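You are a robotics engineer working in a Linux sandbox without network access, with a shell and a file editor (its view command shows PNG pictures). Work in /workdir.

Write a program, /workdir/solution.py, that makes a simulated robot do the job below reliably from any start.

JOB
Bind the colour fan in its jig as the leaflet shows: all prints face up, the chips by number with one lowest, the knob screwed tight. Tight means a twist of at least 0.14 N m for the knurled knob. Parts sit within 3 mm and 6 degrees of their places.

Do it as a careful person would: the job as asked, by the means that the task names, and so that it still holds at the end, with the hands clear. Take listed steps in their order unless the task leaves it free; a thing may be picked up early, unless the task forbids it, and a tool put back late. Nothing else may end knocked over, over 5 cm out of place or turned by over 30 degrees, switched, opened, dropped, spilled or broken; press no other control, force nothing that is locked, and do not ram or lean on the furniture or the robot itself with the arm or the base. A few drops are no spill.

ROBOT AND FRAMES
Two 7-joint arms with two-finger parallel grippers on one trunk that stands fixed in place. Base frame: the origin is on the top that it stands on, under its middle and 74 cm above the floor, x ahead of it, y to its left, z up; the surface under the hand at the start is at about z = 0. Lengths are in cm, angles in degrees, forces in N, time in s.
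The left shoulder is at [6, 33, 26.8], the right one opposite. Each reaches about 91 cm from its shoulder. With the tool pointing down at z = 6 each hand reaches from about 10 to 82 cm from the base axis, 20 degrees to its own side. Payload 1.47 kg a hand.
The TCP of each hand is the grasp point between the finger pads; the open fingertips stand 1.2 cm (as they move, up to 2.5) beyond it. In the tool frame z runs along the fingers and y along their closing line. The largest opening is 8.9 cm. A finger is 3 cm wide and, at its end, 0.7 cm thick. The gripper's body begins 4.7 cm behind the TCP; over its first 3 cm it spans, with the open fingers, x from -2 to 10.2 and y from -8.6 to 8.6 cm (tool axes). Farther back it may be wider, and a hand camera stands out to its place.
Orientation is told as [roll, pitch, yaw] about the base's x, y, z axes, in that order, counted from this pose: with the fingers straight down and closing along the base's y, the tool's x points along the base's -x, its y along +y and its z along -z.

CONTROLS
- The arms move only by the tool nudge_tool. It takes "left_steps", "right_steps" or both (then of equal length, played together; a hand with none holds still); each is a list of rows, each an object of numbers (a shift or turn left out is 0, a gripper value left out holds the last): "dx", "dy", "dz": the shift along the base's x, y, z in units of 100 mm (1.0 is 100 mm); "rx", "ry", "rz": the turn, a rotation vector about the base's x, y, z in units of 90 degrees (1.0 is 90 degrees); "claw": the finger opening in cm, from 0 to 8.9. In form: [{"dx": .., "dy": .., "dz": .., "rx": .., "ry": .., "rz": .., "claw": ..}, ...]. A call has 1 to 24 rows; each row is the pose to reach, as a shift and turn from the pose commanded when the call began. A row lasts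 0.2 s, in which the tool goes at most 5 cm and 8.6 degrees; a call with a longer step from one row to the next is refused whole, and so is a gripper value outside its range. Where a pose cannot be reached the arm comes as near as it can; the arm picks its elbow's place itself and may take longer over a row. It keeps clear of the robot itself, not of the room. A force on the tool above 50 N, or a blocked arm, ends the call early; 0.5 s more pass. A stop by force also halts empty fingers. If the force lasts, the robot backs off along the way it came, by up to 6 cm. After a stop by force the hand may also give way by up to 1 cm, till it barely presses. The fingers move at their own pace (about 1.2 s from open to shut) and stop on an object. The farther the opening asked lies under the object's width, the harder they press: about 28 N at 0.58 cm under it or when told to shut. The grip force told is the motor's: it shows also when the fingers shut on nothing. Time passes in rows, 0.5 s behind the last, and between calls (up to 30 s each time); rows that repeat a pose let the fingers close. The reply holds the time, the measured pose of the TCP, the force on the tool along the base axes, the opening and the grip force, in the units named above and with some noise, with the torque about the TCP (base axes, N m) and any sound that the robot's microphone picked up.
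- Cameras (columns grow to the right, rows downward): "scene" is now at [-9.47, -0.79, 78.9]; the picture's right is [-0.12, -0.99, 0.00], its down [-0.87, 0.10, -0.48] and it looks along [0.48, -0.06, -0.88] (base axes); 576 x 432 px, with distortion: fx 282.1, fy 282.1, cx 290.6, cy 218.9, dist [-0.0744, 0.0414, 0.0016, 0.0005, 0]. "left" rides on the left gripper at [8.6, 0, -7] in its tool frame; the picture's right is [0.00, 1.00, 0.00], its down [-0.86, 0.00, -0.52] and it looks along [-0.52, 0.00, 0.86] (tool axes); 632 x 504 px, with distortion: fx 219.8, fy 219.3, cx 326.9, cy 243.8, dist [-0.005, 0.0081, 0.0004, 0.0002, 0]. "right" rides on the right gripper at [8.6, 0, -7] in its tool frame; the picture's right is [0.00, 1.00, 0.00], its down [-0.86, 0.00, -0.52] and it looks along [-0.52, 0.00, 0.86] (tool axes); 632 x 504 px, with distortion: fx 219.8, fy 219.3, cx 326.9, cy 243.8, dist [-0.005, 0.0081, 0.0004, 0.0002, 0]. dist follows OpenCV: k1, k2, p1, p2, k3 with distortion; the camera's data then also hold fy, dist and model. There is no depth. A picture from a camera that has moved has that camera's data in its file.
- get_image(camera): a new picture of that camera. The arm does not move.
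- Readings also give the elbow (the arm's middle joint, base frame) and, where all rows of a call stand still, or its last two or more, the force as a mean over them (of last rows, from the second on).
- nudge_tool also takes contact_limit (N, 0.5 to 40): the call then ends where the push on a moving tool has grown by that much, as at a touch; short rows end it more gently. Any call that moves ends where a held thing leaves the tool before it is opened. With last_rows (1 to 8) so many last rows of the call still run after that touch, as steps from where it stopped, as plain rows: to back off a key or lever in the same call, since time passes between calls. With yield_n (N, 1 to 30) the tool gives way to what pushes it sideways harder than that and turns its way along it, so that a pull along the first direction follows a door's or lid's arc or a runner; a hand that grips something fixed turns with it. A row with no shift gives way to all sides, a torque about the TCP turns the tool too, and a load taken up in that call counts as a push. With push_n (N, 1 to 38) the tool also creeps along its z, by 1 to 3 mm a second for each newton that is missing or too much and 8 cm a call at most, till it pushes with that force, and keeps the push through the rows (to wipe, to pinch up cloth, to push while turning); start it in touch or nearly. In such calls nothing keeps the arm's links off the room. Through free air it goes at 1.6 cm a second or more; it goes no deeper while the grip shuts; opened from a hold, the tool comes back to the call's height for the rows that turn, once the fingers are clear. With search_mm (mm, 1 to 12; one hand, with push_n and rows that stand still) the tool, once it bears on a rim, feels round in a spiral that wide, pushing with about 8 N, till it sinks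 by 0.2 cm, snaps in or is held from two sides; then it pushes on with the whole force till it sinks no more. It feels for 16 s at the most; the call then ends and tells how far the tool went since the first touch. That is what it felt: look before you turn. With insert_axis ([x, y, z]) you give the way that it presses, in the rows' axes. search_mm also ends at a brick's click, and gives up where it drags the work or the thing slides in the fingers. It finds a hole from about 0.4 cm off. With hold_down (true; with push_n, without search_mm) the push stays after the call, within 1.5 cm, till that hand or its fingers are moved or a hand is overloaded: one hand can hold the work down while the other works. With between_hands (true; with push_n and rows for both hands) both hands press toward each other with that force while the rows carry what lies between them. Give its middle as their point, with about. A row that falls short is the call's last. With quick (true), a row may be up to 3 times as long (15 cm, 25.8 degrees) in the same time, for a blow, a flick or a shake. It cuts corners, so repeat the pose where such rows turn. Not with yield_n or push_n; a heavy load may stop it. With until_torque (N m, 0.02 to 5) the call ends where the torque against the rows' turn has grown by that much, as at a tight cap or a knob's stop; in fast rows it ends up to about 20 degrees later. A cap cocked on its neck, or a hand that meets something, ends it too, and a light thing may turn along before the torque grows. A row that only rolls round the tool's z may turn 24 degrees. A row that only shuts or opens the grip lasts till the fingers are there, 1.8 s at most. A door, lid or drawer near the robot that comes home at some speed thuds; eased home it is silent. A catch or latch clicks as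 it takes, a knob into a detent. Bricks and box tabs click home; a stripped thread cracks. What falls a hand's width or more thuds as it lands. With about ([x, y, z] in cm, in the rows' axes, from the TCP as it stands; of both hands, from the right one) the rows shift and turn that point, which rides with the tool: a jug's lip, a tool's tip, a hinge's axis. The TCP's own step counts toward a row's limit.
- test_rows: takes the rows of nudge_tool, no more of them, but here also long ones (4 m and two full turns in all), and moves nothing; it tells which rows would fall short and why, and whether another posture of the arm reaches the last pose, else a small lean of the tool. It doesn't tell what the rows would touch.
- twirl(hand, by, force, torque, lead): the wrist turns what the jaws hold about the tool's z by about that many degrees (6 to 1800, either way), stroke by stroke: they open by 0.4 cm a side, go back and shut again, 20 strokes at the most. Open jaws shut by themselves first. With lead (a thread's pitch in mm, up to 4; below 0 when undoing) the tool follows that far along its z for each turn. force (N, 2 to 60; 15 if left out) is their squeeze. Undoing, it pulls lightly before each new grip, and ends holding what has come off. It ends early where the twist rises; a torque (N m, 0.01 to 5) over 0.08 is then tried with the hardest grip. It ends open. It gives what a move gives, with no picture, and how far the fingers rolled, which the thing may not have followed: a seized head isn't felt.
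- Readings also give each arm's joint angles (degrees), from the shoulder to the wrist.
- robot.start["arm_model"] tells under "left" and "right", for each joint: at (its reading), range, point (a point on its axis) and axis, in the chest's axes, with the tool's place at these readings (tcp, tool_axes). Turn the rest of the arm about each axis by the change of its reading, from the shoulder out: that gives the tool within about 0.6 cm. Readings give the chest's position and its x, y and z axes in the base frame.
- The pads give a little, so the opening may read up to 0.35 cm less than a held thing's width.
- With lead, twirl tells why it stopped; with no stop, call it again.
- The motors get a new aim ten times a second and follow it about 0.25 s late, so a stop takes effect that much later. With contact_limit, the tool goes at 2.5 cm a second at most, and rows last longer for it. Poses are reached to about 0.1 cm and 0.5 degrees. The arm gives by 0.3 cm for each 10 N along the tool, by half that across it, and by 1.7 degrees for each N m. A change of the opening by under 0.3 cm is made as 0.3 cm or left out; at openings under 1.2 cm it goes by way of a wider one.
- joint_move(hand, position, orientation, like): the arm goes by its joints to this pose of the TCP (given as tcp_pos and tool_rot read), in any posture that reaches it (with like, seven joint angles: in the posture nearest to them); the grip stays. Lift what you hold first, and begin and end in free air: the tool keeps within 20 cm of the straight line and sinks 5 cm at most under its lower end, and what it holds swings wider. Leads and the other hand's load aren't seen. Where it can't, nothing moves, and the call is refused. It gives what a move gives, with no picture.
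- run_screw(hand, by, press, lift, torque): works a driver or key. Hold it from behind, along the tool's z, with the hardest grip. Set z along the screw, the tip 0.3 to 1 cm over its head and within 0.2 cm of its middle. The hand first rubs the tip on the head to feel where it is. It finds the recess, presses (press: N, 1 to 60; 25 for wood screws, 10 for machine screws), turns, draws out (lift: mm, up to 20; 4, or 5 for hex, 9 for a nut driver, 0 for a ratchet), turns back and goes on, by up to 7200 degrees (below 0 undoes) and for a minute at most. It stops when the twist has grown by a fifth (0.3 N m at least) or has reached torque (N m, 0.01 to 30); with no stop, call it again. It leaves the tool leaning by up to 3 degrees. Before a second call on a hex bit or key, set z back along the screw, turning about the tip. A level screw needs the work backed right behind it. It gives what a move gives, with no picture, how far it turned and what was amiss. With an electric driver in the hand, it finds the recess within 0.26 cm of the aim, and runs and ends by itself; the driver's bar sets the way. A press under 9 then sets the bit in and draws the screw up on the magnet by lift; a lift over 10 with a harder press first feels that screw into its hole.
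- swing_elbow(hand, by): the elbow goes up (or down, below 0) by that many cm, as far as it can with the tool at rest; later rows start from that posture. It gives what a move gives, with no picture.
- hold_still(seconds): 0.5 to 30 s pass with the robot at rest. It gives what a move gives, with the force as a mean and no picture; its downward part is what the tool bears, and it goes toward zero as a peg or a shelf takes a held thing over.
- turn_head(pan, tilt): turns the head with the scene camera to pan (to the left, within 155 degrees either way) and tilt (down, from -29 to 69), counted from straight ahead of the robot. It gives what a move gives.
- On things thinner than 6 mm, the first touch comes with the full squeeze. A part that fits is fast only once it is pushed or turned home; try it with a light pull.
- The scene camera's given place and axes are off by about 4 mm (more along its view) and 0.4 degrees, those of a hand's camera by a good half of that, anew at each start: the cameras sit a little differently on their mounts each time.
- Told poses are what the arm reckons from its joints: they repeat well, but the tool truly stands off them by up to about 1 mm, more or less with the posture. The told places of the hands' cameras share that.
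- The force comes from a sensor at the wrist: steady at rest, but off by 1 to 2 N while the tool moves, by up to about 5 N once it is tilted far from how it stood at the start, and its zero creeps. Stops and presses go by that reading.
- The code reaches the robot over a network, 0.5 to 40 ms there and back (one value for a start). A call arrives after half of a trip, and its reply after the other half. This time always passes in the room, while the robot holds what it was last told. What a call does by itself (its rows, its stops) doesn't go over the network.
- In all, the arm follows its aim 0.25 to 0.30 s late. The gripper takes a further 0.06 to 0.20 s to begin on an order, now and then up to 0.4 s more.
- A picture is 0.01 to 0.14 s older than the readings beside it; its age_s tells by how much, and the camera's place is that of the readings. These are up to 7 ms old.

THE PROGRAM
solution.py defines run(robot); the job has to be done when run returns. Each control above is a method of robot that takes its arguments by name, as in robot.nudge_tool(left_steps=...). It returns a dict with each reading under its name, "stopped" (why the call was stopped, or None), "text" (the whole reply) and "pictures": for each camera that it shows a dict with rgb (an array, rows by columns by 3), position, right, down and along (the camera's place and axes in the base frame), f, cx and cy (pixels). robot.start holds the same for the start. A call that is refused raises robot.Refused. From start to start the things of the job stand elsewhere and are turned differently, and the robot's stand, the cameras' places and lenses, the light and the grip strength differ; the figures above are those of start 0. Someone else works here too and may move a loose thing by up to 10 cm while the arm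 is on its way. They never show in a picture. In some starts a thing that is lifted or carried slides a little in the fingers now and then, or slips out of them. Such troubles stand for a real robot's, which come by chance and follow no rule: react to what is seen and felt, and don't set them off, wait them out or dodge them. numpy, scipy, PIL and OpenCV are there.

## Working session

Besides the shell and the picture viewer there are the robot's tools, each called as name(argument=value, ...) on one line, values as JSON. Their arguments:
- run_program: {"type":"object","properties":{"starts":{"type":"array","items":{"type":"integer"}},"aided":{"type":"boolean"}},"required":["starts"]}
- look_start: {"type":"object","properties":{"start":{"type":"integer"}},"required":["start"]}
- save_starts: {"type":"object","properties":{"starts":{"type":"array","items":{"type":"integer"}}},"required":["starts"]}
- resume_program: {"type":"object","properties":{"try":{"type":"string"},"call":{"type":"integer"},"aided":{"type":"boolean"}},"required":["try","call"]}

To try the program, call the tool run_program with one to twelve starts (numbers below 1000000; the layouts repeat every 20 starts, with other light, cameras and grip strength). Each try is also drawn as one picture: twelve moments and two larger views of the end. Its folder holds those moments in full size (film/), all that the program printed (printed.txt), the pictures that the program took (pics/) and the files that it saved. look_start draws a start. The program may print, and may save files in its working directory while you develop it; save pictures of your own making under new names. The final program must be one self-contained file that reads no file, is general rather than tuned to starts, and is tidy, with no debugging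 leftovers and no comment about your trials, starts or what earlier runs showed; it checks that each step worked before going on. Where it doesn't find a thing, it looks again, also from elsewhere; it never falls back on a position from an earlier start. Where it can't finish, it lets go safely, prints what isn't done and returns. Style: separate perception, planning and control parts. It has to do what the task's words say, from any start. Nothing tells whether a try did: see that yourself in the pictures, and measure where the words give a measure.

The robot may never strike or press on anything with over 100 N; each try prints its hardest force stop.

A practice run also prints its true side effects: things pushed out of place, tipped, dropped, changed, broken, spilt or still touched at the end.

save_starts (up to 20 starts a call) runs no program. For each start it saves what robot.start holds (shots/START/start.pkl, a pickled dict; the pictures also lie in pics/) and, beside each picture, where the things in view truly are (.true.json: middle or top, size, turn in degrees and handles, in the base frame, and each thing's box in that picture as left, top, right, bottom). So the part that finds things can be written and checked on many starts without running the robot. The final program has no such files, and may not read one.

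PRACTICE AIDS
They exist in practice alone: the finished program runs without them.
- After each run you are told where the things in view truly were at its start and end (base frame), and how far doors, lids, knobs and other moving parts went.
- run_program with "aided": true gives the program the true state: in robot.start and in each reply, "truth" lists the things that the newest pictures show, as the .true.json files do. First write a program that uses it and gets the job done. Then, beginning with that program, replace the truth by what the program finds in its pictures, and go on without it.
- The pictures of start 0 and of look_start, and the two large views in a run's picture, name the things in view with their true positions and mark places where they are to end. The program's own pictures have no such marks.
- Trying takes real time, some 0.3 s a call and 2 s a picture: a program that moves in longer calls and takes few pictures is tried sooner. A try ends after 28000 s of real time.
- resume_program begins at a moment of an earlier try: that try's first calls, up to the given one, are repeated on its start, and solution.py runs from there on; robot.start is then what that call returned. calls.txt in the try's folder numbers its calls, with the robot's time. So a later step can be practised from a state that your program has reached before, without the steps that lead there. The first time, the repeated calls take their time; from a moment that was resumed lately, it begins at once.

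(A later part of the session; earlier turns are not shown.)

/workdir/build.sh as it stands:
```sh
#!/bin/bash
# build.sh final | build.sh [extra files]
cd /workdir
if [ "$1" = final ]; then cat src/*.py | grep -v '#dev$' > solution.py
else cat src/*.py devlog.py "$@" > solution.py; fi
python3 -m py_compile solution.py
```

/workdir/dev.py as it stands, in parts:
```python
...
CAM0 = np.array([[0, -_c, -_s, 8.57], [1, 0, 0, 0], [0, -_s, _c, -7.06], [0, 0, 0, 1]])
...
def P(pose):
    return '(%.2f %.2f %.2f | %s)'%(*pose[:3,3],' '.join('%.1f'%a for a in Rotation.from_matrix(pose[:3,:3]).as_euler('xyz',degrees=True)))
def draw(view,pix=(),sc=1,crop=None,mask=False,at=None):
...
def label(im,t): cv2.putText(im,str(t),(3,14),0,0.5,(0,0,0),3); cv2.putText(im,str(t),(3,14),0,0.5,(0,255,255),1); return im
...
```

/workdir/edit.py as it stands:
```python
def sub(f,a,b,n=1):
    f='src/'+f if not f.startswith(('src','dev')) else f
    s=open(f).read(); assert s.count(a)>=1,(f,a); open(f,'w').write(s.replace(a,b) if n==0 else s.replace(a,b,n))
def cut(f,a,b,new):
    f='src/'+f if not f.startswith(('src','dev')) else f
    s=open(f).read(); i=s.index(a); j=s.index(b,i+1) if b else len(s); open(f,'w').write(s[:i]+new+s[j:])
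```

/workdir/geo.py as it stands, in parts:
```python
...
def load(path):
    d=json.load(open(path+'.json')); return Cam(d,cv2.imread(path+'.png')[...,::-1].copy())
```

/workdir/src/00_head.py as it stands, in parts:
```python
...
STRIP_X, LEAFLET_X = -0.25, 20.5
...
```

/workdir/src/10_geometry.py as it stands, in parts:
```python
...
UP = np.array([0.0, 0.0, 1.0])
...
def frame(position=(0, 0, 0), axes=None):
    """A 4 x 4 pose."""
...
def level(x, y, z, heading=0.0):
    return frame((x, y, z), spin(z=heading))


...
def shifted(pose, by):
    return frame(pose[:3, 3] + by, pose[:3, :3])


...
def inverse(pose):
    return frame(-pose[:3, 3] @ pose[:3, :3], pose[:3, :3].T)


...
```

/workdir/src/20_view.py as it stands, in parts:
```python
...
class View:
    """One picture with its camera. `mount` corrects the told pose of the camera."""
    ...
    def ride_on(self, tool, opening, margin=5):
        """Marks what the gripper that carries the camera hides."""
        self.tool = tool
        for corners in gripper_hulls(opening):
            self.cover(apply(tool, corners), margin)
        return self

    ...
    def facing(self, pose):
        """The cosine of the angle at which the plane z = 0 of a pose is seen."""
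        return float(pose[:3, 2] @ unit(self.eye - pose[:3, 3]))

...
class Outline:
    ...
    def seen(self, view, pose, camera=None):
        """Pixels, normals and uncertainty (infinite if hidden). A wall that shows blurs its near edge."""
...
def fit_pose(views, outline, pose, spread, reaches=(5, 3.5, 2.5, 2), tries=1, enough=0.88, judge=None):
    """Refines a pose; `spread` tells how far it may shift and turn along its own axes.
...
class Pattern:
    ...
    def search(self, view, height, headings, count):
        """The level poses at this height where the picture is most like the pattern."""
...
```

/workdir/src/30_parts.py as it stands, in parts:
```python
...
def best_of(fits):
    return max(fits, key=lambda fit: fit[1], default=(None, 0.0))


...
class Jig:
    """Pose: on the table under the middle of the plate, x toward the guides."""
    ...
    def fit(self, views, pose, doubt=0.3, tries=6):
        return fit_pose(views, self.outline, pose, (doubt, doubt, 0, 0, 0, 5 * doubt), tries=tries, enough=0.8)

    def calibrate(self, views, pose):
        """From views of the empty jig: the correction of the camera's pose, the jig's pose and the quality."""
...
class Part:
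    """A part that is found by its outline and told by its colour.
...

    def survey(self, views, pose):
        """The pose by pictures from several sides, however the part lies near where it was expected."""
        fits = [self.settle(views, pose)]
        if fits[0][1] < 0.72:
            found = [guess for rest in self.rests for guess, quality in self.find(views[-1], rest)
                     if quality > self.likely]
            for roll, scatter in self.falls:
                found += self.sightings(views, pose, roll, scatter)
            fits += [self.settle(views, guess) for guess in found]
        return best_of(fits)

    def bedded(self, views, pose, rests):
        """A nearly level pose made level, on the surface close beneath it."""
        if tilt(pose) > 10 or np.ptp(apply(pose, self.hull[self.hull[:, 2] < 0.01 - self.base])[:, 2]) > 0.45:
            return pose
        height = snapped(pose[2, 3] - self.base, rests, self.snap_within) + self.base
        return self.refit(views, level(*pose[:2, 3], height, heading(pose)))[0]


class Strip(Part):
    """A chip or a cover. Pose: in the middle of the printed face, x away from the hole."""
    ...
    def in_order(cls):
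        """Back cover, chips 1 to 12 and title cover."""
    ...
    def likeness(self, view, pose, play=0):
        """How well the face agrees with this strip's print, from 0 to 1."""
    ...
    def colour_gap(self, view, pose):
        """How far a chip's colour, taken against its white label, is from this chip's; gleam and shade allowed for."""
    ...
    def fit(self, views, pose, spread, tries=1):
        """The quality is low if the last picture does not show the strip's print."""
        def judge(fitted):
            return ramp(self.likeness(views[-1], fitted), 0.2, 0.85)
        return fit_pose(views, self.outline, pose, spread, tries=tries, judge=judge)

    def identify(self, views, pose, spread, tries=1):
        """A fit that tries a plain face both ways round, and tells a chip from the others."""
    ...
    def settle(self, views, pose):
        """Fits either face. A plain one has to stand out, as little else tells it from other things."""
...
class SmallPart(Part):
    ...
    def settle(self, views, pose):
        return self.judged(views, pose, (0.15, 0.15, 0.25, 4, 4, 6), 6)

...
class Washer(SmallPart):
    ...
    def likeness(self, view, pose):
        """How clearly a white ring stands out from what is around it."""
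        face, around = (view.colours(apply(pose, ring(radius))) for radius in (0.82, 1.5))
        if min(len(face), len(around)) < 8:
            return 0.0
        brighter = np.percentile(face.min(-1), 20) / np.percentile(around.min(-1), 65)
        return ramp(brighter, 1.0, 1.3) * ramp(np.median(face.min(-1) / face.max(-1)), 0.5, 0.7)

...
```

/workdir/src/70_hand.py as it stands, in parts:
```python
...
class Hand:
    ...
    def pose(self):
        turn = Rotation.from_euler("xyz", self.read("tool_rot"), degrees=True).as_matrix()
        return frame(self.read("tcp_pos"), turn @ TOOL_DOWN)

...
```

View /tmp/c.png

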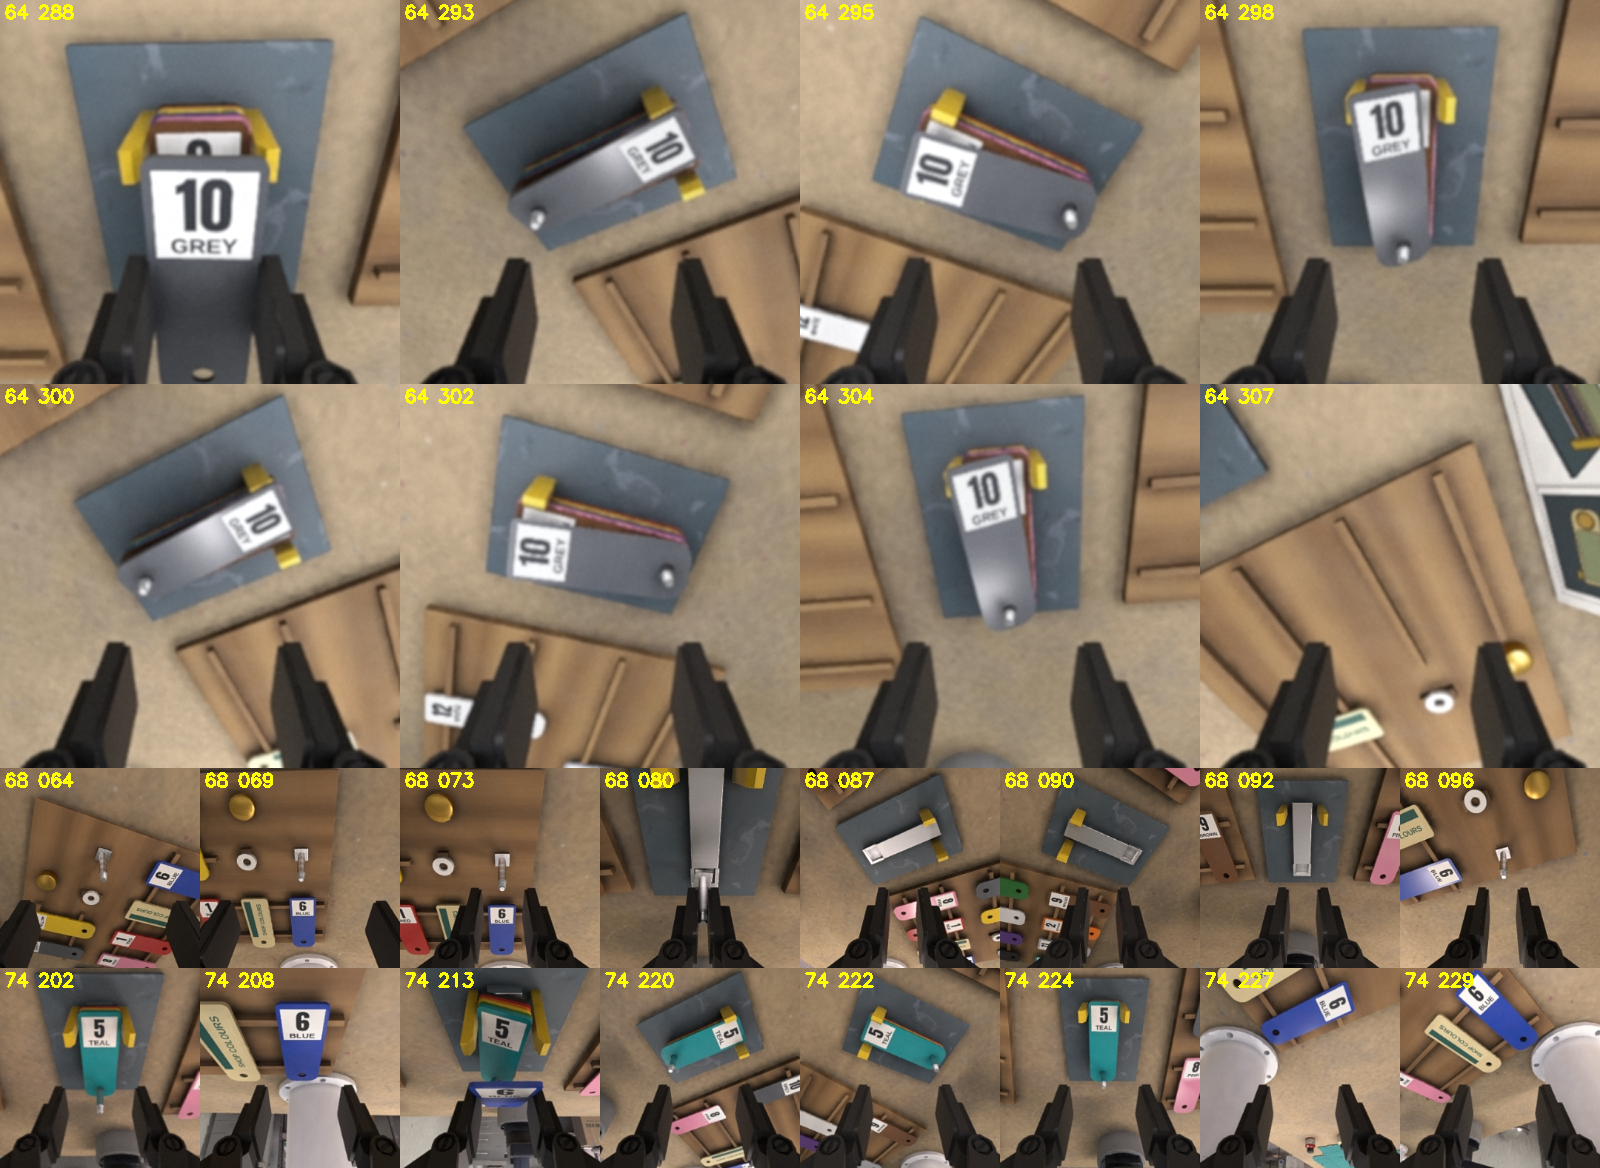

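```bash
cd /workdir && cat src/20_view.py
```

```text
# =============================================================================
# Perception: pictures, and fitting of known outlines to them
# =============================================================================

def tone(colours):
    return np.log(np.asarray(colours, np.float32) + 15)


class View:
    """One picture with its camera. `mount` corrects the told pose of the camera."""

    def __init__(self, picture, mount=None):
        self.rgb = np.ascontiguousarray(picture["rgb"])
        self.pixels = self.rgb.astype(np.float32)
        u, _, vt = np.linalg.svd(np.array([picture[k] for k in ("right", "down", "along")]).T)
        self.told = frame(picture["position"], u @ vt)
        self.pose = self.told if mount is None else self.told @ mount
        self.focal = np.array([picture["f"], picture.get("fy", picture["f"])])
        self.centre = np.array([picture["cx"], picture["cy"]])
        self.lens = np.array(picture.get("dist", np.zeros(5)), float)
        self.free = np.ones(self.rgb.shape[:2], np.uint8)
        self.brightness = float(np.median(self.pixels[:300:4, ::4]))
        self.tool = None

    def ride_on(self, tool, opening, margin=5):
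        """Marks what the gripper that carries the camera hides."""
        self.tool = tool
        for corners in gripper_hulls(opening):
            self.cover(apply(tool, corners), margin)
        return self

    @property
    def eye(self):
        return self.pose[:3, 3]

    @cached_property
    def tones(self):
        """The smoothed picture in a scale on which light and shade only add a constant."""
        return tone(cv2.GaussianBlur(self.pixels, (0, 0), 1.0) * WOOD[1] / self.brightness)

    @cached_property
    def brass(self):
        """The contours of what has the colour of brass."""
        red, green, blue = np.moveaxis(cv2.GaussianBlur(self.pixels, (0, 0), 0.8) + 1, -1, 0)
        free = self.free > 0
        cast = 0.78 / min(np.median((blue / green)[free]), 0.9)
        # Colour bleeds from bright spots into the dark beside them.
        bleed = np.maximum(0.2 * cv2.dilate(green, np.ones((7, 7))), 0.14 * self.brightness)
        yellowness = (green - cast * blue) / (green + bleed)
        mask = (yellowness > 0.31) & (green > 0.45 * red) & free
        mask = cv2.morphologyEx(mask.astype(np.uint8), cv2.MORPH_OPEN, np.ones((3, 3)))
        gleam = (green > 0.92 * red) & (red > 235) & (yellowness > 0.03)
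        mask[gleam & (cv2.dilate(mask, np.ones((9, 9))) > 0)] = 1
        mask = cv2.morphologyEx(mask, cv2.MORPH_CLOSE, np.ones((3, 3)))
        mask = cv2.morphologyEx(mask, cv2.MORPH_OPEN, cv2.getStructuringElement(cv2.MORPH_ELLIPSE, (5, 5)))
        contours = cv2.findContours(mask, cv2.RETR_EXTERNAL, cv2.CHAIN_APPROX_NONE)[0]
        return [contour[:, 0].astype(float) for contour in contours if cv2.contourArea(contour) > 25]

    def project(self, points, pose=None):
        pose = self.pose if pose is None else pose
        local = (np.asarray(points, float) - pose[:3, 3]) @ pose[:3, :3]
        depth = np.maximum(local[..., 2], 0.2)
        x, y = np.clip(local[..., 0] / depth, -3, 3), np.clip(local[..., 1] / depth, -3, 3)
        k1, k2, p1, p2, k3 = self.lens
        r2 = np.minimum(x * x + y * y, 4.0)
        gain = 1 + r2 * (k1 + r2 * (k2 + r2 * k3))
        bent = np.stack([x * gain + 2 * p1 * x * y + p2 * (r2 + 2 * x * x),
                         y * gain + 2 * p2 * x * y + p1 * (r2 + 2 * y * y)], -1)
        return bent * self.focal + self.centre

    def ray(self, pixel):
        matrix = np.array([[self.focal[0], 0, self.centre[0]], [0, self.focal[1], self.centre[1]], [0, 0, 1]])
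        x, y = cv2.undistortPoints(np.array(pixel, float).reshape(1, 1, 2), matrix, self.lens).ravel()
        return unit(self.pose[:3, :3] @ [x, y, 1.0])

    def on_plane(self, pixel, height):
        ray = self.ray(pixel)
        return self.eye + ray * (height - self.eye[2]) / min(ray[2], -0.05)

    def facing(self, pose):
        """The cosine of the angle at which the plane z = 0 of a pose is seen."""
        return float(pose[:3, 2] @ unit(self.eye - pose[:3, 3]))

    def cover(self, corners, margin=2):
        """Marks what the convex body with these corners hides."""
        hull = cv2.convexHull(self.project(corners).round().astype(np.int32))
        cv2.fillConvexPoly(self.free, hull, 0)
        cv2.polylines(self.free, [hull], True, 0, 2 * margin)

    def shows(self, pixels, border=3):
        rows, cols = self.free.shape
        u, v = np.moveaxis(np.round(pixels).astype(int), -1, 0)
        inside = (u >= border) & (u < cols - border) & (v >= border) & (v < rows - border)
        return inside & (self.free[np.clip(v, 0, rows - 1), np.clip(u, 0, cols - 1)] > 0)

    def sample(self, pixels, image=None):
        image = self.pixels if image is None else image
        grid = np.asarray(pixels, np.float32)
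        flat = grid.reshape(-1, grid.shape[-2], 2) if grid.ndim > 2 else grid[None]
        values = cv2.remap(image, flat, None, cv2.INTER_LINEAR, borderMode=cv2.BORDER_REPLICATE)
        return values.reshape(grid.shape[:-1] + image.shape[2:])

    def colours(self, points):
        """The colours at those of the points that the picture shows."""
        pixels = self.project(points).reshape(-1, 2)
        return self.sample(pixels)[self.shows(pixels)]

    def flatten(self, pose, xs, ys):
        """The plane z = 0 of a pose as a picture (rows along x), and where it is seen."""
        x, y = np.meshgrid(xs, ys, indexing="ij")
        pixels = self.project(apply(pose, np.stack([x, y, 0 * x], -1)))
        return self.sample(pixels), self.shows(pixels)


def gripper_hulls(opening):
    """Convex bodies (tool frame) that cover the gripper in its own camera."""
    half, tip = opening / 2, fingertip_depth(opening)
    hulls = [box((-4, 3.75), (-4.6, 4.6), (-6.4, -5.0))]
    for side in (-1, 1):
        knuckle = box((-1.5, 1.5), (side * (half + 0.2), side * (half + 2.6)), (tip - 5.4, tip - 3.3))
        pad = box((-1.5, 1.5), (side * half, side * (half + 0.7)), (tip - 3.7, tip))
        root = box((-1.5, 2.0), (side * 1.5, side * 7.5), (-7.5, -6.0))
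        hulls += [pad, np.vstack([box((-1.5, 1.5), (side * (half + 0.7),), (tip,)), knuckle]),
                  np.vstack([knuckle, root])]
    return hulls


class Outline:
    """Edge points of a part with their tangents.

    `walls` is the depth of the wall beneath an edge; below zero, the edge is the foot of a wall.
    A point with a radius lies on the axis of a round piece and stands for one of its flanks.
    """

    def __init__(self, points, tangents, walls=0.0, radii=0.0):
        self.points = points
        self.tangents = np.broadcast_to(tangents, points.shape)
        self.walls, self.radii = (np.broadcast_to(np.asarray(v, float), len(points)) for v in (walls, radii))

    def __add__(self, other):
        return Outline(*(np.concatenate([getattr(self, k), getattr(other, k)])
                         for k in ("points", "tangents", "walls", "radii")))

    @staticmethod
    def line(a, b, z, wall, count):
        a, b = np.array([*a, z], float), np.array([*b, z], float)
        return Outline(a + (np.arange(count)[:, None] + 1) / (count + 1) * (b - a), unit(b - a), wall)

    @staticmethod
    def rectangle(x0, x1, y0, y1, z, wall, counts):
        corners = [(x0, y0), (x1, y0), (x1, y1), (x0, y1), (x0, y0)]
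        sides = [Outline.line(corners[k], corners[k + 1], z, wall, counts[k % 2]) for k in range(4)]
        return sum(sides[1:], sides[0])

    @staticmethod
    def arc(x, y, z, radius, wall, count, start=0.0, end=360.0):
        """Counterclockwise for a rim, clockwise for a hole."""
        angles = np.radians(start + (end - start) * (np.arange(count) + 0.5) / count)
        cos, sin = np.cos(angles), np.sin(angles)
        return Outline(np.stack([x + radius * cos, y + radius * sin, z + 0 * cos], -1),
                       np.sign(end - start) * np.stack([-sin, cos, 0 * cos], -1), wall)

    @staticmethod
    def flanks(z0, z1, radius, count):
        points = np.outer(np.linspace(z0, z1, count), UP)
        return Outline(points, UP, 0, radius) + Outline(points, UP, 0, -radius)

    def grown(self, by):
        return Outline(self.points + by * np.cross(self.tangents, UP), self.tangents, self.walls)

    def with_feet(self):
        return self + Outline(self.points - self.walls[:, None] * UP, self.tangents, -self.walls)

    def seen(self, view, pose, camera=None):
        """Pixels, normals and uncertainty (infinite if hidden). A wall that shows blurs its near edge."""
        points, tangents = apply(pose, self.points), self.tangents @ pose[:3, :3].T
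        sight = unit(points - view.eye)
        if self.radii.any():
            points = points + self.radii[:, None] * unit(np.cross(tangents, sight))
        pixels, ahead, foot = view.project(
            [points, points + 0.02 * tangents, points - self.walls[:, None] * pose[:3, 2]], camera)
        normals = unit(ahead - pixels)[:, ::-1] * (-1, 1)
        wall = np.maximum(np.sign(self.walls) * np.sum((foot - pixels) * normals, -1), 0)
        far = self.walls * (sight @ pose[:3, 2]) > 0
        blurred = 0.6 * wall * np.exp(-(wall / 2.5) ** 2) * np.sign(self.walls) * ~far
        sigma = np.where(far, np.where(wall > 2.5, 0.5, np.inf), np.hypot(0.4, 0.4 * np.minimum(wall, 3.0)))
        sigma[(np.abs(np.sum(tangents * sight, -1)) > 0.9) & (self.radii == 0)] = np.inf
        return pixels + blurred[:, None] * normals, normals, sigma


def nearest_edges(view, pixels, normals, reach):
    """For each pixel the way along its normal to the clearest edge close by, and its strength.

    An edge that runs askew counts for less.
    """
    steps = np.arange(-reach - 1.5, reach + 1.6, 0.5)
    across = normals[:, ::-1] * (-1, 1)
    grid = pixels[:, None] + steps[:, None] * normals[:, None]
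    before, through, after = (view.sample(grid + k * across[:, None]) for k in (-1.2, 0, 1.2))
    profile = (before + through + after) / 3
    slope = np.linalg.norm(profile[:, 4:] + profile[:, 3:-1] - profile[:, 1:-3] - profile[:, :-4], axis=-1) / 3
    askew = np.linalg.norm(after - before, axis=-1)[:, 3:-3] / 2.4
    left, middle, right, ways = slope[:, :-2], slope[:, 1:-1], slope[:, 2:], steps[3:-3]
    strength = np.where((middle >= left) & (middle >= right), np.maximum(middle - 1.2 * askew, 0), 0)
    pick = np.arange(len(pixels)), (strength * np.exp(-0.5 * (ways / (0.7 * reach)) ** 2)).argmax(1)
    bend = np.maximum(2 * middle[pick] - left[pick] - right[pick], 1e-6)
    return ways[pick[1]] + np.clip(0.25 * (right[pick] - left[pick]) / bend, -0.25, 0.25), strength[pick]


def fit_edges(views, predict, spread, reaches=(6, 4, 2.5, 2), start=None):
    """Finds the values (near zero, by `spread`) at which predict(values, view) lies on edges.

    Returns them with the share of the visible outline that lies on an edge.
    """
    spread = np.asarray(spread, float)
    values = np.zeros(len(spread)) if start is None else np.array(start, float)
    free = np.flatnonzero(spread > 0)
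    for reach in reaches:
        misses, strengths, sigmas, slopes = [], [], [], []
        for view in views:
            pixels, normals, sigma = predict(values, view)
            keep = view.shows(pixels) & np.isfinite(sigma)
            if not keep.any():
                continue
            miss, strength = nearest_edges(view, pixels[keep], normals[keep], reach)
            moved = [predict(values + 1e-3 * np.eye(len(values))[k], view)[0] for k in free]
            slopes.append(np.sum((np.array(moved) - pixels) * normals, -1).T[keep] / 1e-3)
            misses.append(miss)
            strengths.append(strength)
            sigmas.append(sigma[keep])
        if sum(map(len, misses)) < 8:
            return values, 0.0
        miss, strength, sigma, slope = map(np.concatenate, (misses, strengths, sigmas, slopes))
        clear = strength ** 2 / (strength ** 2 + EDGE_STRENGTH ** 2)
        step = np.zeros(len(free))
        for tolerance in np.geomspace(reach, max(0.2 * reach, 0.5), 6):
            weight = clear / sigma ** 2 / (1 + ((miss - slope @ step) / tolerance) ** 2) ** 2
            step = np.linalg.solve((slope.T * weight) @ slope + np.diag(spread[free] ** -2.0),
                                   (slope.T * weight) @ miss - values[free] / spread[free] ** 2)
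        values[free] += step
    on_edge = (np.abs(miss - slope @ step) < 0.6 + sigma) & (strength > 0.5 * EDGE_STRENGTH)
    return values, float(on_edge.mean())


def fit_pose(views, outline, pose, spread, reaches=(5, 3.5, 2.5, 2), tries=1, enough=0.88, judge=None):
    """Refines a pose; `spread` tells how far it may shift and turn along its own axes.

    Further tries begin at scattered poses, until the fit is good enough. `judge` gives a factor
    on the quality of a fitted pose.
    """
    scatter = np.random.default_rng(0).normal(size=(tries, 6)) * spread
    scatter[0] = 0
    best, best_quality = pose, -1.0
    for start in scatter:
        values, quality = fit_edges(views, lambda v, view: outline.seen(view, pose @ offset(v)), spread, reaches, start)
        if judge is not None:
            quality *= judge(pose @ offset(values))
        if quality > best_quality + 0.02:
            best, best_quality = pose @ offset(values), quality
        if best_quality >= enough:
            break
    return best, best_quality


def evolve(rate, spread, count):
    """A few unlike sets of values (near zero, by `spread`) that rate highest, by random search."""
    random, spread = np.random.default_rng(0), np.asarray(spread, float)
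    values = random.normal(size=(20000, len(spread))) * spread
    for kept, reach in zip((600, 400, 250, 150, 100, 60, 40), np.geomspace(0.25, 0.03, 7)):
        parents = values[np.argsort(-rate(values))[:kept]]
        broods = parents[:, None] + random.normal(size=(kept, 24, len(spread))) * spread * reach
        broods[:, 0] = parents
        values = broods[np.arange(kept), rate(broods.reshape(-1, len(spread))).reshape(kept, -1).argmax(1)]
    best = []
    for candidate in values[np.argsort(-rate(values))]:
        if len(best) < count and all(np.linalg.norm((candidate - other) / spread) > 0.5 for other in best):
            best.append(candidate)
    return best


class Pattern:
    """How something flat looks from above, to search pictures for it."""

    def __init__(self, length, width, cell, ground, layers, shade=lambda colours: colours):
        """`layers` lists (shape, colour); a shape tells for x and y whether they lie in it.

        `shade` turns colours into the values that are compared.
        """
        counts = [2 * round(size / cell / 2) + 1 for size in (length, width)]
        x, y = np.meshgrid(*((np.arange(4 * n) - 2 * n + 0.5) * cell / 4 for n in counts), indexing="ij")
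        image = np.full(x.shape + (3,), ground, np.float32)
        for shape, colour in layers:
            image[shape(x, y)] = colour
        self.cell, self.shade = cell, shade
        self.image = cv2.GaussianBlur(shade(cv2.resize(image, counts[::-1], interpolation=cv2.INTER_AREA)), (0, 0), 0.7)

    def search(self, view, height, headings, count):
        """The level poses at this height where the picture is most like the pattern."""
        half = int(min(1.15 * (view.eye[2] - height) + 6, 45.0) / self.cell)
        centre = view.on_plane(view.centre - (0, 50), height)[:2]
        span = np.arange(-half, half + 1) * self.cell
        flat, seen = view.flatten(level(*centre, height), span, span)
        flat[~seen] = np.median(flat[seen], 0)
        flat = cv2.GaussianBlur(self.shade(flat), (0, 0), 0.6)
        # A fine chequer keeps faint shadows from scoring as well as real contrast.
        chequer = (np.indices(flat.shape)[:2].sum(0) % 2 * 12).astype(np.float32)
        margin = np.array(self.image.shape[:2]) // 2
        peaks = []
        for angle in headings:
            turned = cv2.warpAffine(flat, cv2.getRotationMatrix2D((half, half), -angle, 1), seen.shape)
            score = cv2.matchTemplate(turned + chequer, self.image, cv2.TM_CCOEFF_NORMED)
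            for cell in np.argwhere((score == cv2.dilate(score, np.ones((9, 9)))) & (score > 0.3)):
                place = centre + spin(z=angle)[:2, :2] @ (cell + margin - half) * self.cell
                peaks.append((score[tuple(cell)], *place, angle))
        poses = []
        for _, x, y, angle in sorted(peaks, reverse=True):
            if len(poses) < count and all(np.hypot(*(pose[:2, 3] - (x, y))) > 1.5 for pose in poses):
                poses.append(level(x, y, height, angle))
        return poses


def patch(x0, x1, y0, y1):
    return lambda x, y: (x0 < x) & (x < x1) & (y0 < y) & (y < y1)


def disc(diameter, centre=0.0):
    return lambda x, y: np.hypot(x - centre, y) < diameter / 2
```

```bash
cd /workdir && cat > t59.py <<'E'
from dev import *
import dev
def pv(run,name,mount=None,gap=4.8):
    f=f'runs/{run}/pics/{name}'; d=json.load(open(f+'.json')); d['rgb']=cv2.imread(f+'.png')[...,::-1]
    v=View(d,mount); return v.ride_on(v.told@inverse(CAM0),gap,7)
def calib(run):
    F=[os.path.basename(f)[:-4] for f in sorted(glob.glob(f'runs/{run}/pics/*_right.png'))][1:6]
    return F
if __name__=='__main__':
    run='047_start64'; F=calib(run); print(F)
    vs=[pv(run,n,gap=8.89) for n in F]; jig,_=Jig().fit(vs[:1],level(31,-6,0),doubt=0.6,tries=12)
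    mount,jig,q=Jig().calibrate(vs,jig); print(P(mount),P(jig),q); pickle.dump((mount,jig),open('/tmp/c64.pkl','wb'))
    chip=Strip.in_order()[10]; print(chip.name)
    vs=[pv(run,n+'_right',mount) for n in ('300','302','304')]
    seat=jig@level(STRIP_X,0,4.7)
    t=time.time(); p,q=chip.survey(vs,seat); print('survey',P(p),q,time.time()-t)
    g=frame((30.6,-5.7,5.52),Rotation.from_euler('xyz',(8,-9,6),degrees=True).as_matrix())
    p2,q2=chip.settle(vs,g); print('from truth',P(p2),q2)
    p3,q3=fit_pose(vs,chip.outline,g,(0.3,0.2,0.25,6,3,3),tries=12); print('edges only',P(p3),q3,[round(chip.likeness(v,p3),2) for v in vs],[round(v.facing(p3),2) for v in vs])
    for v in vs:
        print({c.name[5:]:(round(c.likeness(v,p3,1),2),round(c.colour_gap(v,p3),2)) for c in chip.rivals if c.name[5:] in('8','9','10','11','12')})
    ims=[]
    for pp in (p,p3):
        ims.append(np.hstack([cv2.resize(draw(v,[chip.outline.seen(v,pp)[0]],3,(75,75)),(450,450)) for v in vs]))
    cv2.imwrite('/tmp/a.png',np.vstack(ims))
E
time OMP_NUM_THREADS=1 timeout 300 python3 t59.py; grep -n "class StripStep" -A 75 src/55_plan.py
```

```text
['004_right', '007_right', '012_right', '017_right', '021_right']
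(0.04 -0.11 0.01 | -0.1 -0.2 0.5) (30.79 -6.02 0.00 | 0.0 0.0 -0.5) 0.9134146341463415
chip 10
survey (30.50 -5.98 4.89 | 15.1 4.3 0.7) 0.511326860841424 8.956123113632202
from truth (30.50 -5.74 5.54 | 18.1 -3.5 4.5) 0.8025889967637541
edges only (30.50 -5.74 5.54 | 18.1 -3.5 4.5) 0.8025889967637541 [0.97, 0.97, 0.97] [0.75, 0.98, 0.87]
{'8': (0.62, np.float64(0.3)), '9': (0.56, np.float64(0.19)), '10': (0.97, np.float64(0.02)), '11': (0.7, np.float64(0.06)), '12': (0.79, np.float64(0.12))}
{'8': (0.62, np.float64(0.3)), '9': (0.55, np.float64(0.18)), '10': (0.97, np.float64(0.04)), '11': (0.62, np.float64(0.09)), '12': (0.77, np.float64(0.12))}
{'8': (0.6, np.float64(0.28)), '9': (0.53, np.float64(0.19)), '10': (0.97, np.float64(0.05)), '11': (0.61, np.float64(0.08)), '12': (0.78, np.float64(0.1))}
238:class StripStep(Step):
239-    x = STRIP_X
240-
241-    def __init__(self, strip, seat):
242-        super().__init__(strip, STRIP_WIDTH, seat)
243-
244-    def is_home(self, jig, pose):
245-        return super().is_home(jig, pose) and abs(wrapped(heading(pose) - heading(jig))) < 5
246-
247-    def hangs(self, jig, pose):
248-        return super().hangs(jig, pose) and abs(wrapped(heading(pose) - heading(jig))) < 5
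249-
250-    def grips(self, face, stations, leans):
251-        """Grips across a strip, in the frame of its upper face, that keep the lower finger off the ground.
252-
253-        A leaning hand needs room under the strip. Higher than the rails, another strip may lie right
254-        beneath it, which the fingers have to leave out.
255-        """
256-        slope, ground = abs(face[2, 1]), lowest(face, self.part.hull)
257-        for along, turn, lean in product(stations, (0, 180), leans):
258-            edge = lowest(face, box((along,), (-1.8, 1.8), (-self.part.base,)))
259-            has_room = edge > min(ground + 0.4, RAIL_TOP - 0.2)
260-            if slope < 0.7 and edge - 1.45 * slope > min(ground, RAIL_TOP) - 0.25 and (has_room or not lean):
261-                dip = min(0.35 + 0.02 * abs(lean), 0.68) if lean or edge < RAIL_TOP + 0.05 else 0.2
262-                yield pinch((along, 0, -self.part.base - dip), turn, lean), lean
263-
264-    def grasps(self, pose, room, attempt):
265-        if pose[2, 2] > 0:
266-            for grip, _ in self.grips(pose, rolled((0.5, -0.7, 1.7), attempt), (0, 12, 20, 28, -15)):
267-                yield pose, grip
268-
269-    def turns(self, pose, room):
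270-        """A strip is moved to a free spot. One that stands on its edge is taken by its faces and let go aslant,
271-        to fall face up. One that is face down is stood on its end past upright, to fall over; to make room
272-        for that grip, it is laid across the stack."""
273-        up = np.sign(pose[2, 1])
274-        for along, way in product((0, 1.5, -1.5, 3.5, -3.5), (1, -1)) if abs(pose[2, 1]) > 0.7 else ():
275-            axes = np.array([(way, 0, 0), (0, 0, way * up), (0, -up, 0)]).T
276-            grip = frame((along, up * (STRIP_WIDTH / 2 - 0.9 + PAD_TIP), -self.part.base / 2), axes)
277-            yield pose @ grip, 0, [spot @ frame(axes=spin(x=-25 * way * up)) for spot in room.spots()]
278-        face, goals = pose, [room.spots()]
279-        if pose[2, 2] < 0:
280-            face, goals = self.part.overturned(pose), [room.perches(), room.spots()]
281-            for along in (3.6, -3.6):
282-                for grip, _ in self.grips(face, (along,), (-55,)):
283-                    if grip[0, 2] * along < 0:
284-                        yield face @ grip, 55, [spot @ level(-3.6, 0, 0) for spot in room.spots()]
285-        for spots, (grip, lean) in product(goals, self.grips(face, (0, 2, -2, 3.6, -3.6), (0, -20, 20))):
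286-            yield face @ grip, lean, spots
287-
288-    def slides(self, pose, room, free_side):
289-        """One that lies aslant in a lane is wedged there, so it is pushed out by its end."""
290-        x, y, _ = apply(inverse(room.jig), pose[:3, 3])
291-        in_lane = abs(x) < 9 and 5.8 < abs(y) < 8.5 and lowest(pose, self.part.hull) < PLATE_TOP - 0.4
292-        if in_lane and abs(pose[2, 1]) > 0.17 and abs(pose[:3, 0] @ room.jig[:3, 0]) > 0.97:
293-            for way in (1, -1):
294-                tips = apply(room.jig, (x - 7.5 * way, 6.8 * np.sign(y), 0.3))
295-                yield [(14 * way - x) * room.jig[:3, 0]], [pinch(tips, heading(room.jig) + yaw) for yaw in (0, 180)]
296-        yield from super().slides(pose, room, free_side)
297-
298-    def presses(self, pose):
299-        """On the middle of its face, or nearer to its upper edge the more steeply it stands."""
300-        across = unit(np.cross(UP, pose[:3, 0]))
301-        best = STRIP_WIDTH / 2 * pose[2, 1] * pose[:3, 1] @ across
302-        middle = np.r_[pose[:2, 3], lowest(pose, self.part.hull) + self.part.base]
303-        for aside, turn in product(sorted(np.arange(-1.2, 1.3, 0.3), key=lambda y: abs(y - best)), (90, -90, 0, 180)):
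304-            yield pinch(middle + aside * across, heading(pose) + turn)
305-
306-
307-class PostStep(Step):
308-    entry, caught, drops_home = BED_TOP, POCKET_FLOOR + 0.2, False
309-    probes = 0.1 * np.array([(0, 0), (0, 0), (1, 0), (-1, 0), (0, 1), (0, -1), (1, 1), (-1, -1), (1, -1), (-1, 1),
310-                             (2, 0), (-2, 0)])
311-
312-    def __init__(self):
313-        super().__init__(Post(), POST_WIDTH, POCKET_FLOOR)
real	0m11.849s
user	0m10.339s
sys	0m0.383s
```

View /tmp/a.png

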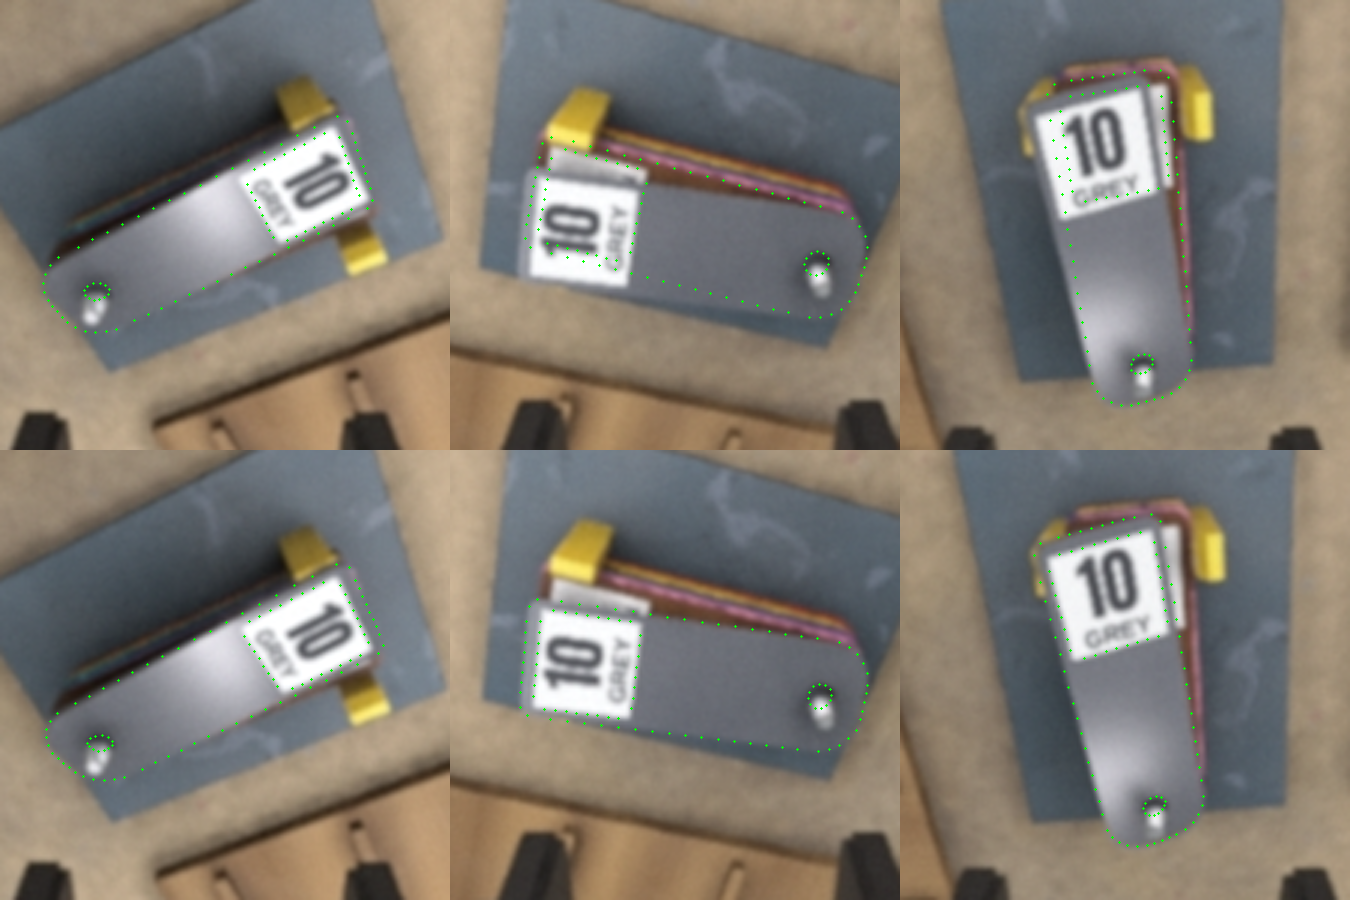

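```bash
cd /workdir && python3 - <<'E'
from edit import sub
sub('30_parts.py','''    def bedded(self, views, pose, rests):
        if pose[2, 2] < 0:
''','''    def survey(self, views, pose):
        """A fit may cling to the strip beneath, so a doubtful print is sought again from farther off."""
        fits = [super().survey(views, pose)]
        for start in (fits[0][0], shifted(pose, 0.6 * UP)):
            if self.ink is not None and start[2, 2] > 0.7 and best_of(fits)[1] < self.sure:
                fits.append(self.identify(views, start, (0.4, 0.4, 0.6, 12, 6, 5), 40))
        return best_of(fits)

    def bedded(self, views, pose, rests):
        if pose[2, 2] < 0:
''')
E
cat > t60.py <<'E'
from t59 import *
import re,random
from multiprocessing import Pool
S={s.name:s for s in Strip.in_order()}
def parse(t): 
    v=list(map(float,re.findall(r'-?\d+\.\d+',t))); return frame(v[:3],Rotation.from_euler('xyz',v[3:6],degrees=True).as_matrix())
C=[]
for f in sorted(glob.glob('runs/0[34]*/log.txt')):
    run=f.split('/')[1]
    if run<'036' or run>'044': continue
    looks=[]
    for l in open(f):
        m=re.search(r'look \w+ v(\d+)',l)
        if m: looks.append(int(m.group(1)))
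        m=re.match(r'inspect (chip \d+|title cover) (\(.*?\)) -> (\(.*?\)) (\S+)',l)
        if m and float(m.group(4))<0.6: C.append((run,looks[-3:],m.group(1),parse(m.group(2)),parse(m.group(3)),float(m.group(4))))
def f(c):
    run,ns,name,g,p0,q0=c
    if run=='64':
        mount,jig=pickle.load(open('/tmp/c64.pkl','rb')); vs=[pv('047_start64',n+'_right',mount) for n in ns]; g=jig@level(STRIP_X,0,4.7); p0,q0=Part.survey(S[name],vs,g)
    else: vs=[rv(run,n) for n in ns]
    t=time.time(); old=Part.survey; Part.survey=lambda *a:(p0,q0); p,q=S[name].survey(vs,g); Part.survey=old
    return f'{run} {ns[0]} {name} {q0:.2f} -> {q:.2f} {P(p)} {time.time()-t:.1f}s',q,label(cv2.resize(draw(vs[-1],[S[name].outline.seen(vs[-1],p)[0]],2,(75,75)),(240,240)),f'{name} {q0:.2f} {q:.2f}')
if __name__=='__main__':
    print(len(C)); random.seed(1); random.shuffle(C); C=sorted(C,key=lambda c:-c[5])[:25]+C[:45]
    C=[('64',('300','302','304'),'chip 10',0,0,0),('64',('293','295','298'),'chip 10',0,0,0)]+C
    R=Pool(2).map(f,C,1); ims=[r[2] for r in R if r[1]>0.6] 
    for r in R[:2]+[r for r in R[2:] if r[1]>0.6]: print(r[0])
    print('time',np.mean([float(r[0].split()[-1][:-1]) for r in R]))
    while len(ims)%5 or not ims: ims.append(np.zeros((240,240,3),np.uint8))
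    cv2.imwrite('/tmp/a.png',np.vstack([np.hstack(ims[i:i+5]) for i in range(0,len(ims),5)]))
E
time OMP_NUM_THREADS=1 timeout 400 python3 t60.py
```

```text
54
64 300 chip 10 0.51 -> 0.80 (30.50 -5.74 5.54 | 18.2 -3.4 4.5) 1.2s
64 293 chip 10 0.55 -> 0.85 (30.50 -5.74 5.49 | 18.4 -3.4 4.5) 1.3s
time 1.5125000000000002
real	1m4.469s
user	2m4.659s
sys	0m0.513s
```

View /tmp/a.png

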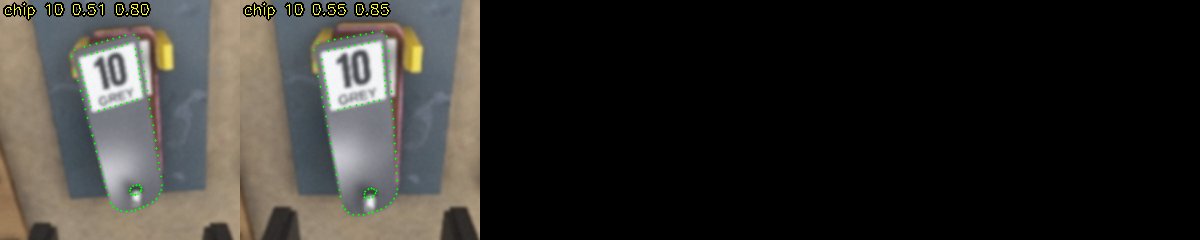

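```bash
cd /workdir && ./build.sh final && diff solution_final_047.py solution.py; for d in runs/*_start14 runs/*_start34; do [ -f $d/log.txt ] && { echo $d; sed -n '/========= chip 6/,/========= chip 7/p' $d/log.txt | grep "^gauge\|MISHAP\|CHAOS" | head -3 | cut -c1-110; }; done; d=$(ls -d runs/*_start14 | tail -1); sed -n '/========= chip 6/,/========= chip 7/p' $d/log.txt | cut -c1-200 | head -18; grep -n "def way" -A 32 src/55_plan.py
```

```text
813a814,821
>     def survey(self, views, pose):
>         """A fit may cling to the strip beneath, so a doubtful print is sought again from farther off."""
>         fits = [super().survey(views, pose)]
>         for start in (fits[0][0], shifted(pose, 0.6 * UP)):
>             if self.ink is not None and start[2, 2] > 0.7 and best_of(fits)[1] < self.sure:
>                 fits.append(self.identify(views, start, (0.4, 0.4, 0.6, 12, 6, 5), 40))
>         return best_of(fits)
> 
runs/020_start14
gauge (-0.10 0.02 -0.18 | -0.1 -6.9 -0.1) 1.0
runs/026_start14
runs/027_start14
CHAOS drop chip 6 (-1.10 -4.42 8.07 | 0.0 0.2 0.7)
MISHAP chip 6 CHAOS
MISHAP chip 6 something is in the way of the fingers
runs/043_start34
gauge (0.07 -0.01 -0.12 | 0.4 -12.3 0.2) 0.91
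runs/046_start34
========= chip 6
locate chip 6 6 (18.89 -29.76 2.24 | 0.0 0.0 2.7) 0.99
fetch right (18.89 -29.76 2.24 | 0.0 0.0 2.7) take (20.57 -29.68 4.23 | 180.0 28.0 2.7) leave (27.32 4.02 6.33 | 180.0 28.0 -0.4)
  #774 l nudge  t 1261.2 26.27 4.1 14.05 | -0.1 0.8 0.3 F -0.9 -0.2 -1.1 Tz -0.02 gap 5.08 0.1 q 14 -19 40 147 17 49 -138   stops so far: 1, the hardest at 50 N
  #775 l joint  t 1264.2 28.81 35.14 16.0 | 0.2 0.0 -179.8 F -0.8 -0.5 -1.0 Tz -0.01 gap 5.08 0.1 q -35 -54 29 166 25 67 -27   stops so far: 1, the hardest at 50 N
  #776 r joint  t 1265.3 20.55 -29.68 13.97 | -0.2 -27.9 -177.2 F 0.4 -1.3 0.7 Tz -0.11 gap 5.12 0.1 q 8 -34 0 162 3 80 4   stops so far: 1, the hardest at 50 N
  #777 r nudge  t 1266.4 20.58 -29.68 8.8 | -0.1 -28.1 -177.2 F 0.4 -1.5 0.9 Tz -0.12 gap 5.12 0.0 q 8 -26 0 166 3 68 4   stops so far: 1, the hardest at 50 N
  #778 look right v187 
confirm chip 6 (18.89 -29.76 2.24 | 0.0 0.0 2.7) -> (18.97 -29.72 2.24 | 0.0 0.0 2.7) 1.0
  #779 r nudge  t 1267.4 20.63 -29.6 5.79 | 0.4 -28.1 -177.4 F 0.5 -1.4 0.9 Tz -0.12 gap 5.12 0.1 q 9 -19 1 168 3 60 4   stops so far: 1, the hardest at 50 N
  #780 r nudge {'contact_limit': 3} t 1269.7 20.65 -29.66 4.22 | 0.0 -27.7 -177.7 F 0.3 -1.6 0.7 Tz -0.13 gap 5.12 0.0 q 9 -16 0 168 4 55 4   stops so far: 1, the hardest at 50 N
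  #781 r nudge  t 1271.8 20.65 -29.66 4.22 | 0.0 -27.7 -177.8 F 0.5 -1.5 0.9 Tz -0.13 gap 3.6 16.7 q 9 -16 0 168 4 55 4   stops so far: 1, the hardest at 50 N
  #782 r nudge  t 1274.7 26.45 -0.39 10.04 | 0.0 -27.9 179.9 F 0.4 -1.5 0.5 Tz -0.12 gap 3.6 15.8 q 28 10 20 128 19 63 36   stops so far: 1, the hardest at 50 N
CHAOS drop chip 6 (-1.10 -4.42 8.07 | 0.0 0.2 0.7)
  #783 r nudge  t 1276.1 26.45 -0.4 10.04 | 0.0 -27.9 179.9 F 0.6 -1.5 0.6 Tz -0.12 gap 4.53 0.0 q 28 10 20 128 19 63 36   stops so far: 1, the hardest at 50 N
  #784 r nudge  t 1277.4 26.45 -0.4 10.03 | 0.0 -27.9 179.8 F 0.6 -1.4 0.6 Tz -0.11 gap 3.13 0.0 q 28 10 20 128 19 63 36   stops so far: 1, the hardest at 50 N
MISHAP chip 6 CHAOS
  #785 r nudge  t 1278.7 26.45 -0.4 10.03 | 0.0 -27.9 179.9 F 0.5 -1.4 0.5 Tz -0.11 gap 4.8 0.0 q 28 10 20 128 19 63 36   stops so far: 1, the hardest at 50 N
40:    def way(self, arm, start, goal, load, opening):
41-        """Up, across and down: round the leaflet, and turning the way that does not wind up the wrist.
42-
43-        `load` lists the corners of what is carried, in the tool frame.
44-        """
45-        height = CARRY_HEIGHT + max(pose[2, 3] - lowest(pose, load) for pose in (start, goal))
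46-        first, last = aloft(start, height), aloft(goal, height)
47-        middle = between(first, last, 0.5)
48-        if abs(wrapped(arm.twist(middle) - (arm.twist(first) + arm.twist(last)) / 2)) > 90:
49-            middle = frame(middle[:3, 3], spin(z=180) @ middle[:3, :3])
50-        for bow in (0, 4, 8, 12):
51-            way = [first, shifted(middle, -bow * self.jig[:3, 0]), last, goal]
52-            if all(self.is_clear(pose, opening) for pose in path_through(first, way[1:3], 4.0, 15.0)):
53-                break
54-        return way
55-
56-    def allows(self, arm, angles, waypoints, opening):
57-        """Whether the arm can go from a posture straight through the waypoints."""
58-        poses = path_through(arm.chain(angles)[0], waypoints, 4.0, 15.0)
59-        postures = arm.follow(angles, poses)
60-        return (postures is not None
61-                and all(arm.slack(q) > JOINT_SLACK and arm.left_extent(q) < LEFT_LIMIT for q in postures)
62-                and all(self.is_clear(pose, opening) and self.trespass(arm, pose) < TRESPASS_LIMIT for pose in poses))
63-
64-    def trespass(self, arm, tool):
65-        """How far the wrist is past the jig, on the other arm's side."""
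66-        return (self.jig[1, 3] - apply(tool, (0, 0, -24))[1]) * np.sign(arm.shoulder[1])
67-
68-    def posture_for(self, arm, waypoints, opening):
69-        """A posture at travel height from which the arm can go through the waypoints, or None."""
70-        if all(self.is_clear(pose, opening) for pose in waypoints):
71-            for swivel in (30, 15, 45) if arm.shoulder[1] > 0 else (0, -25):
72-                angles = arm.posture(aloft(waypoints[0]), swivel)
```

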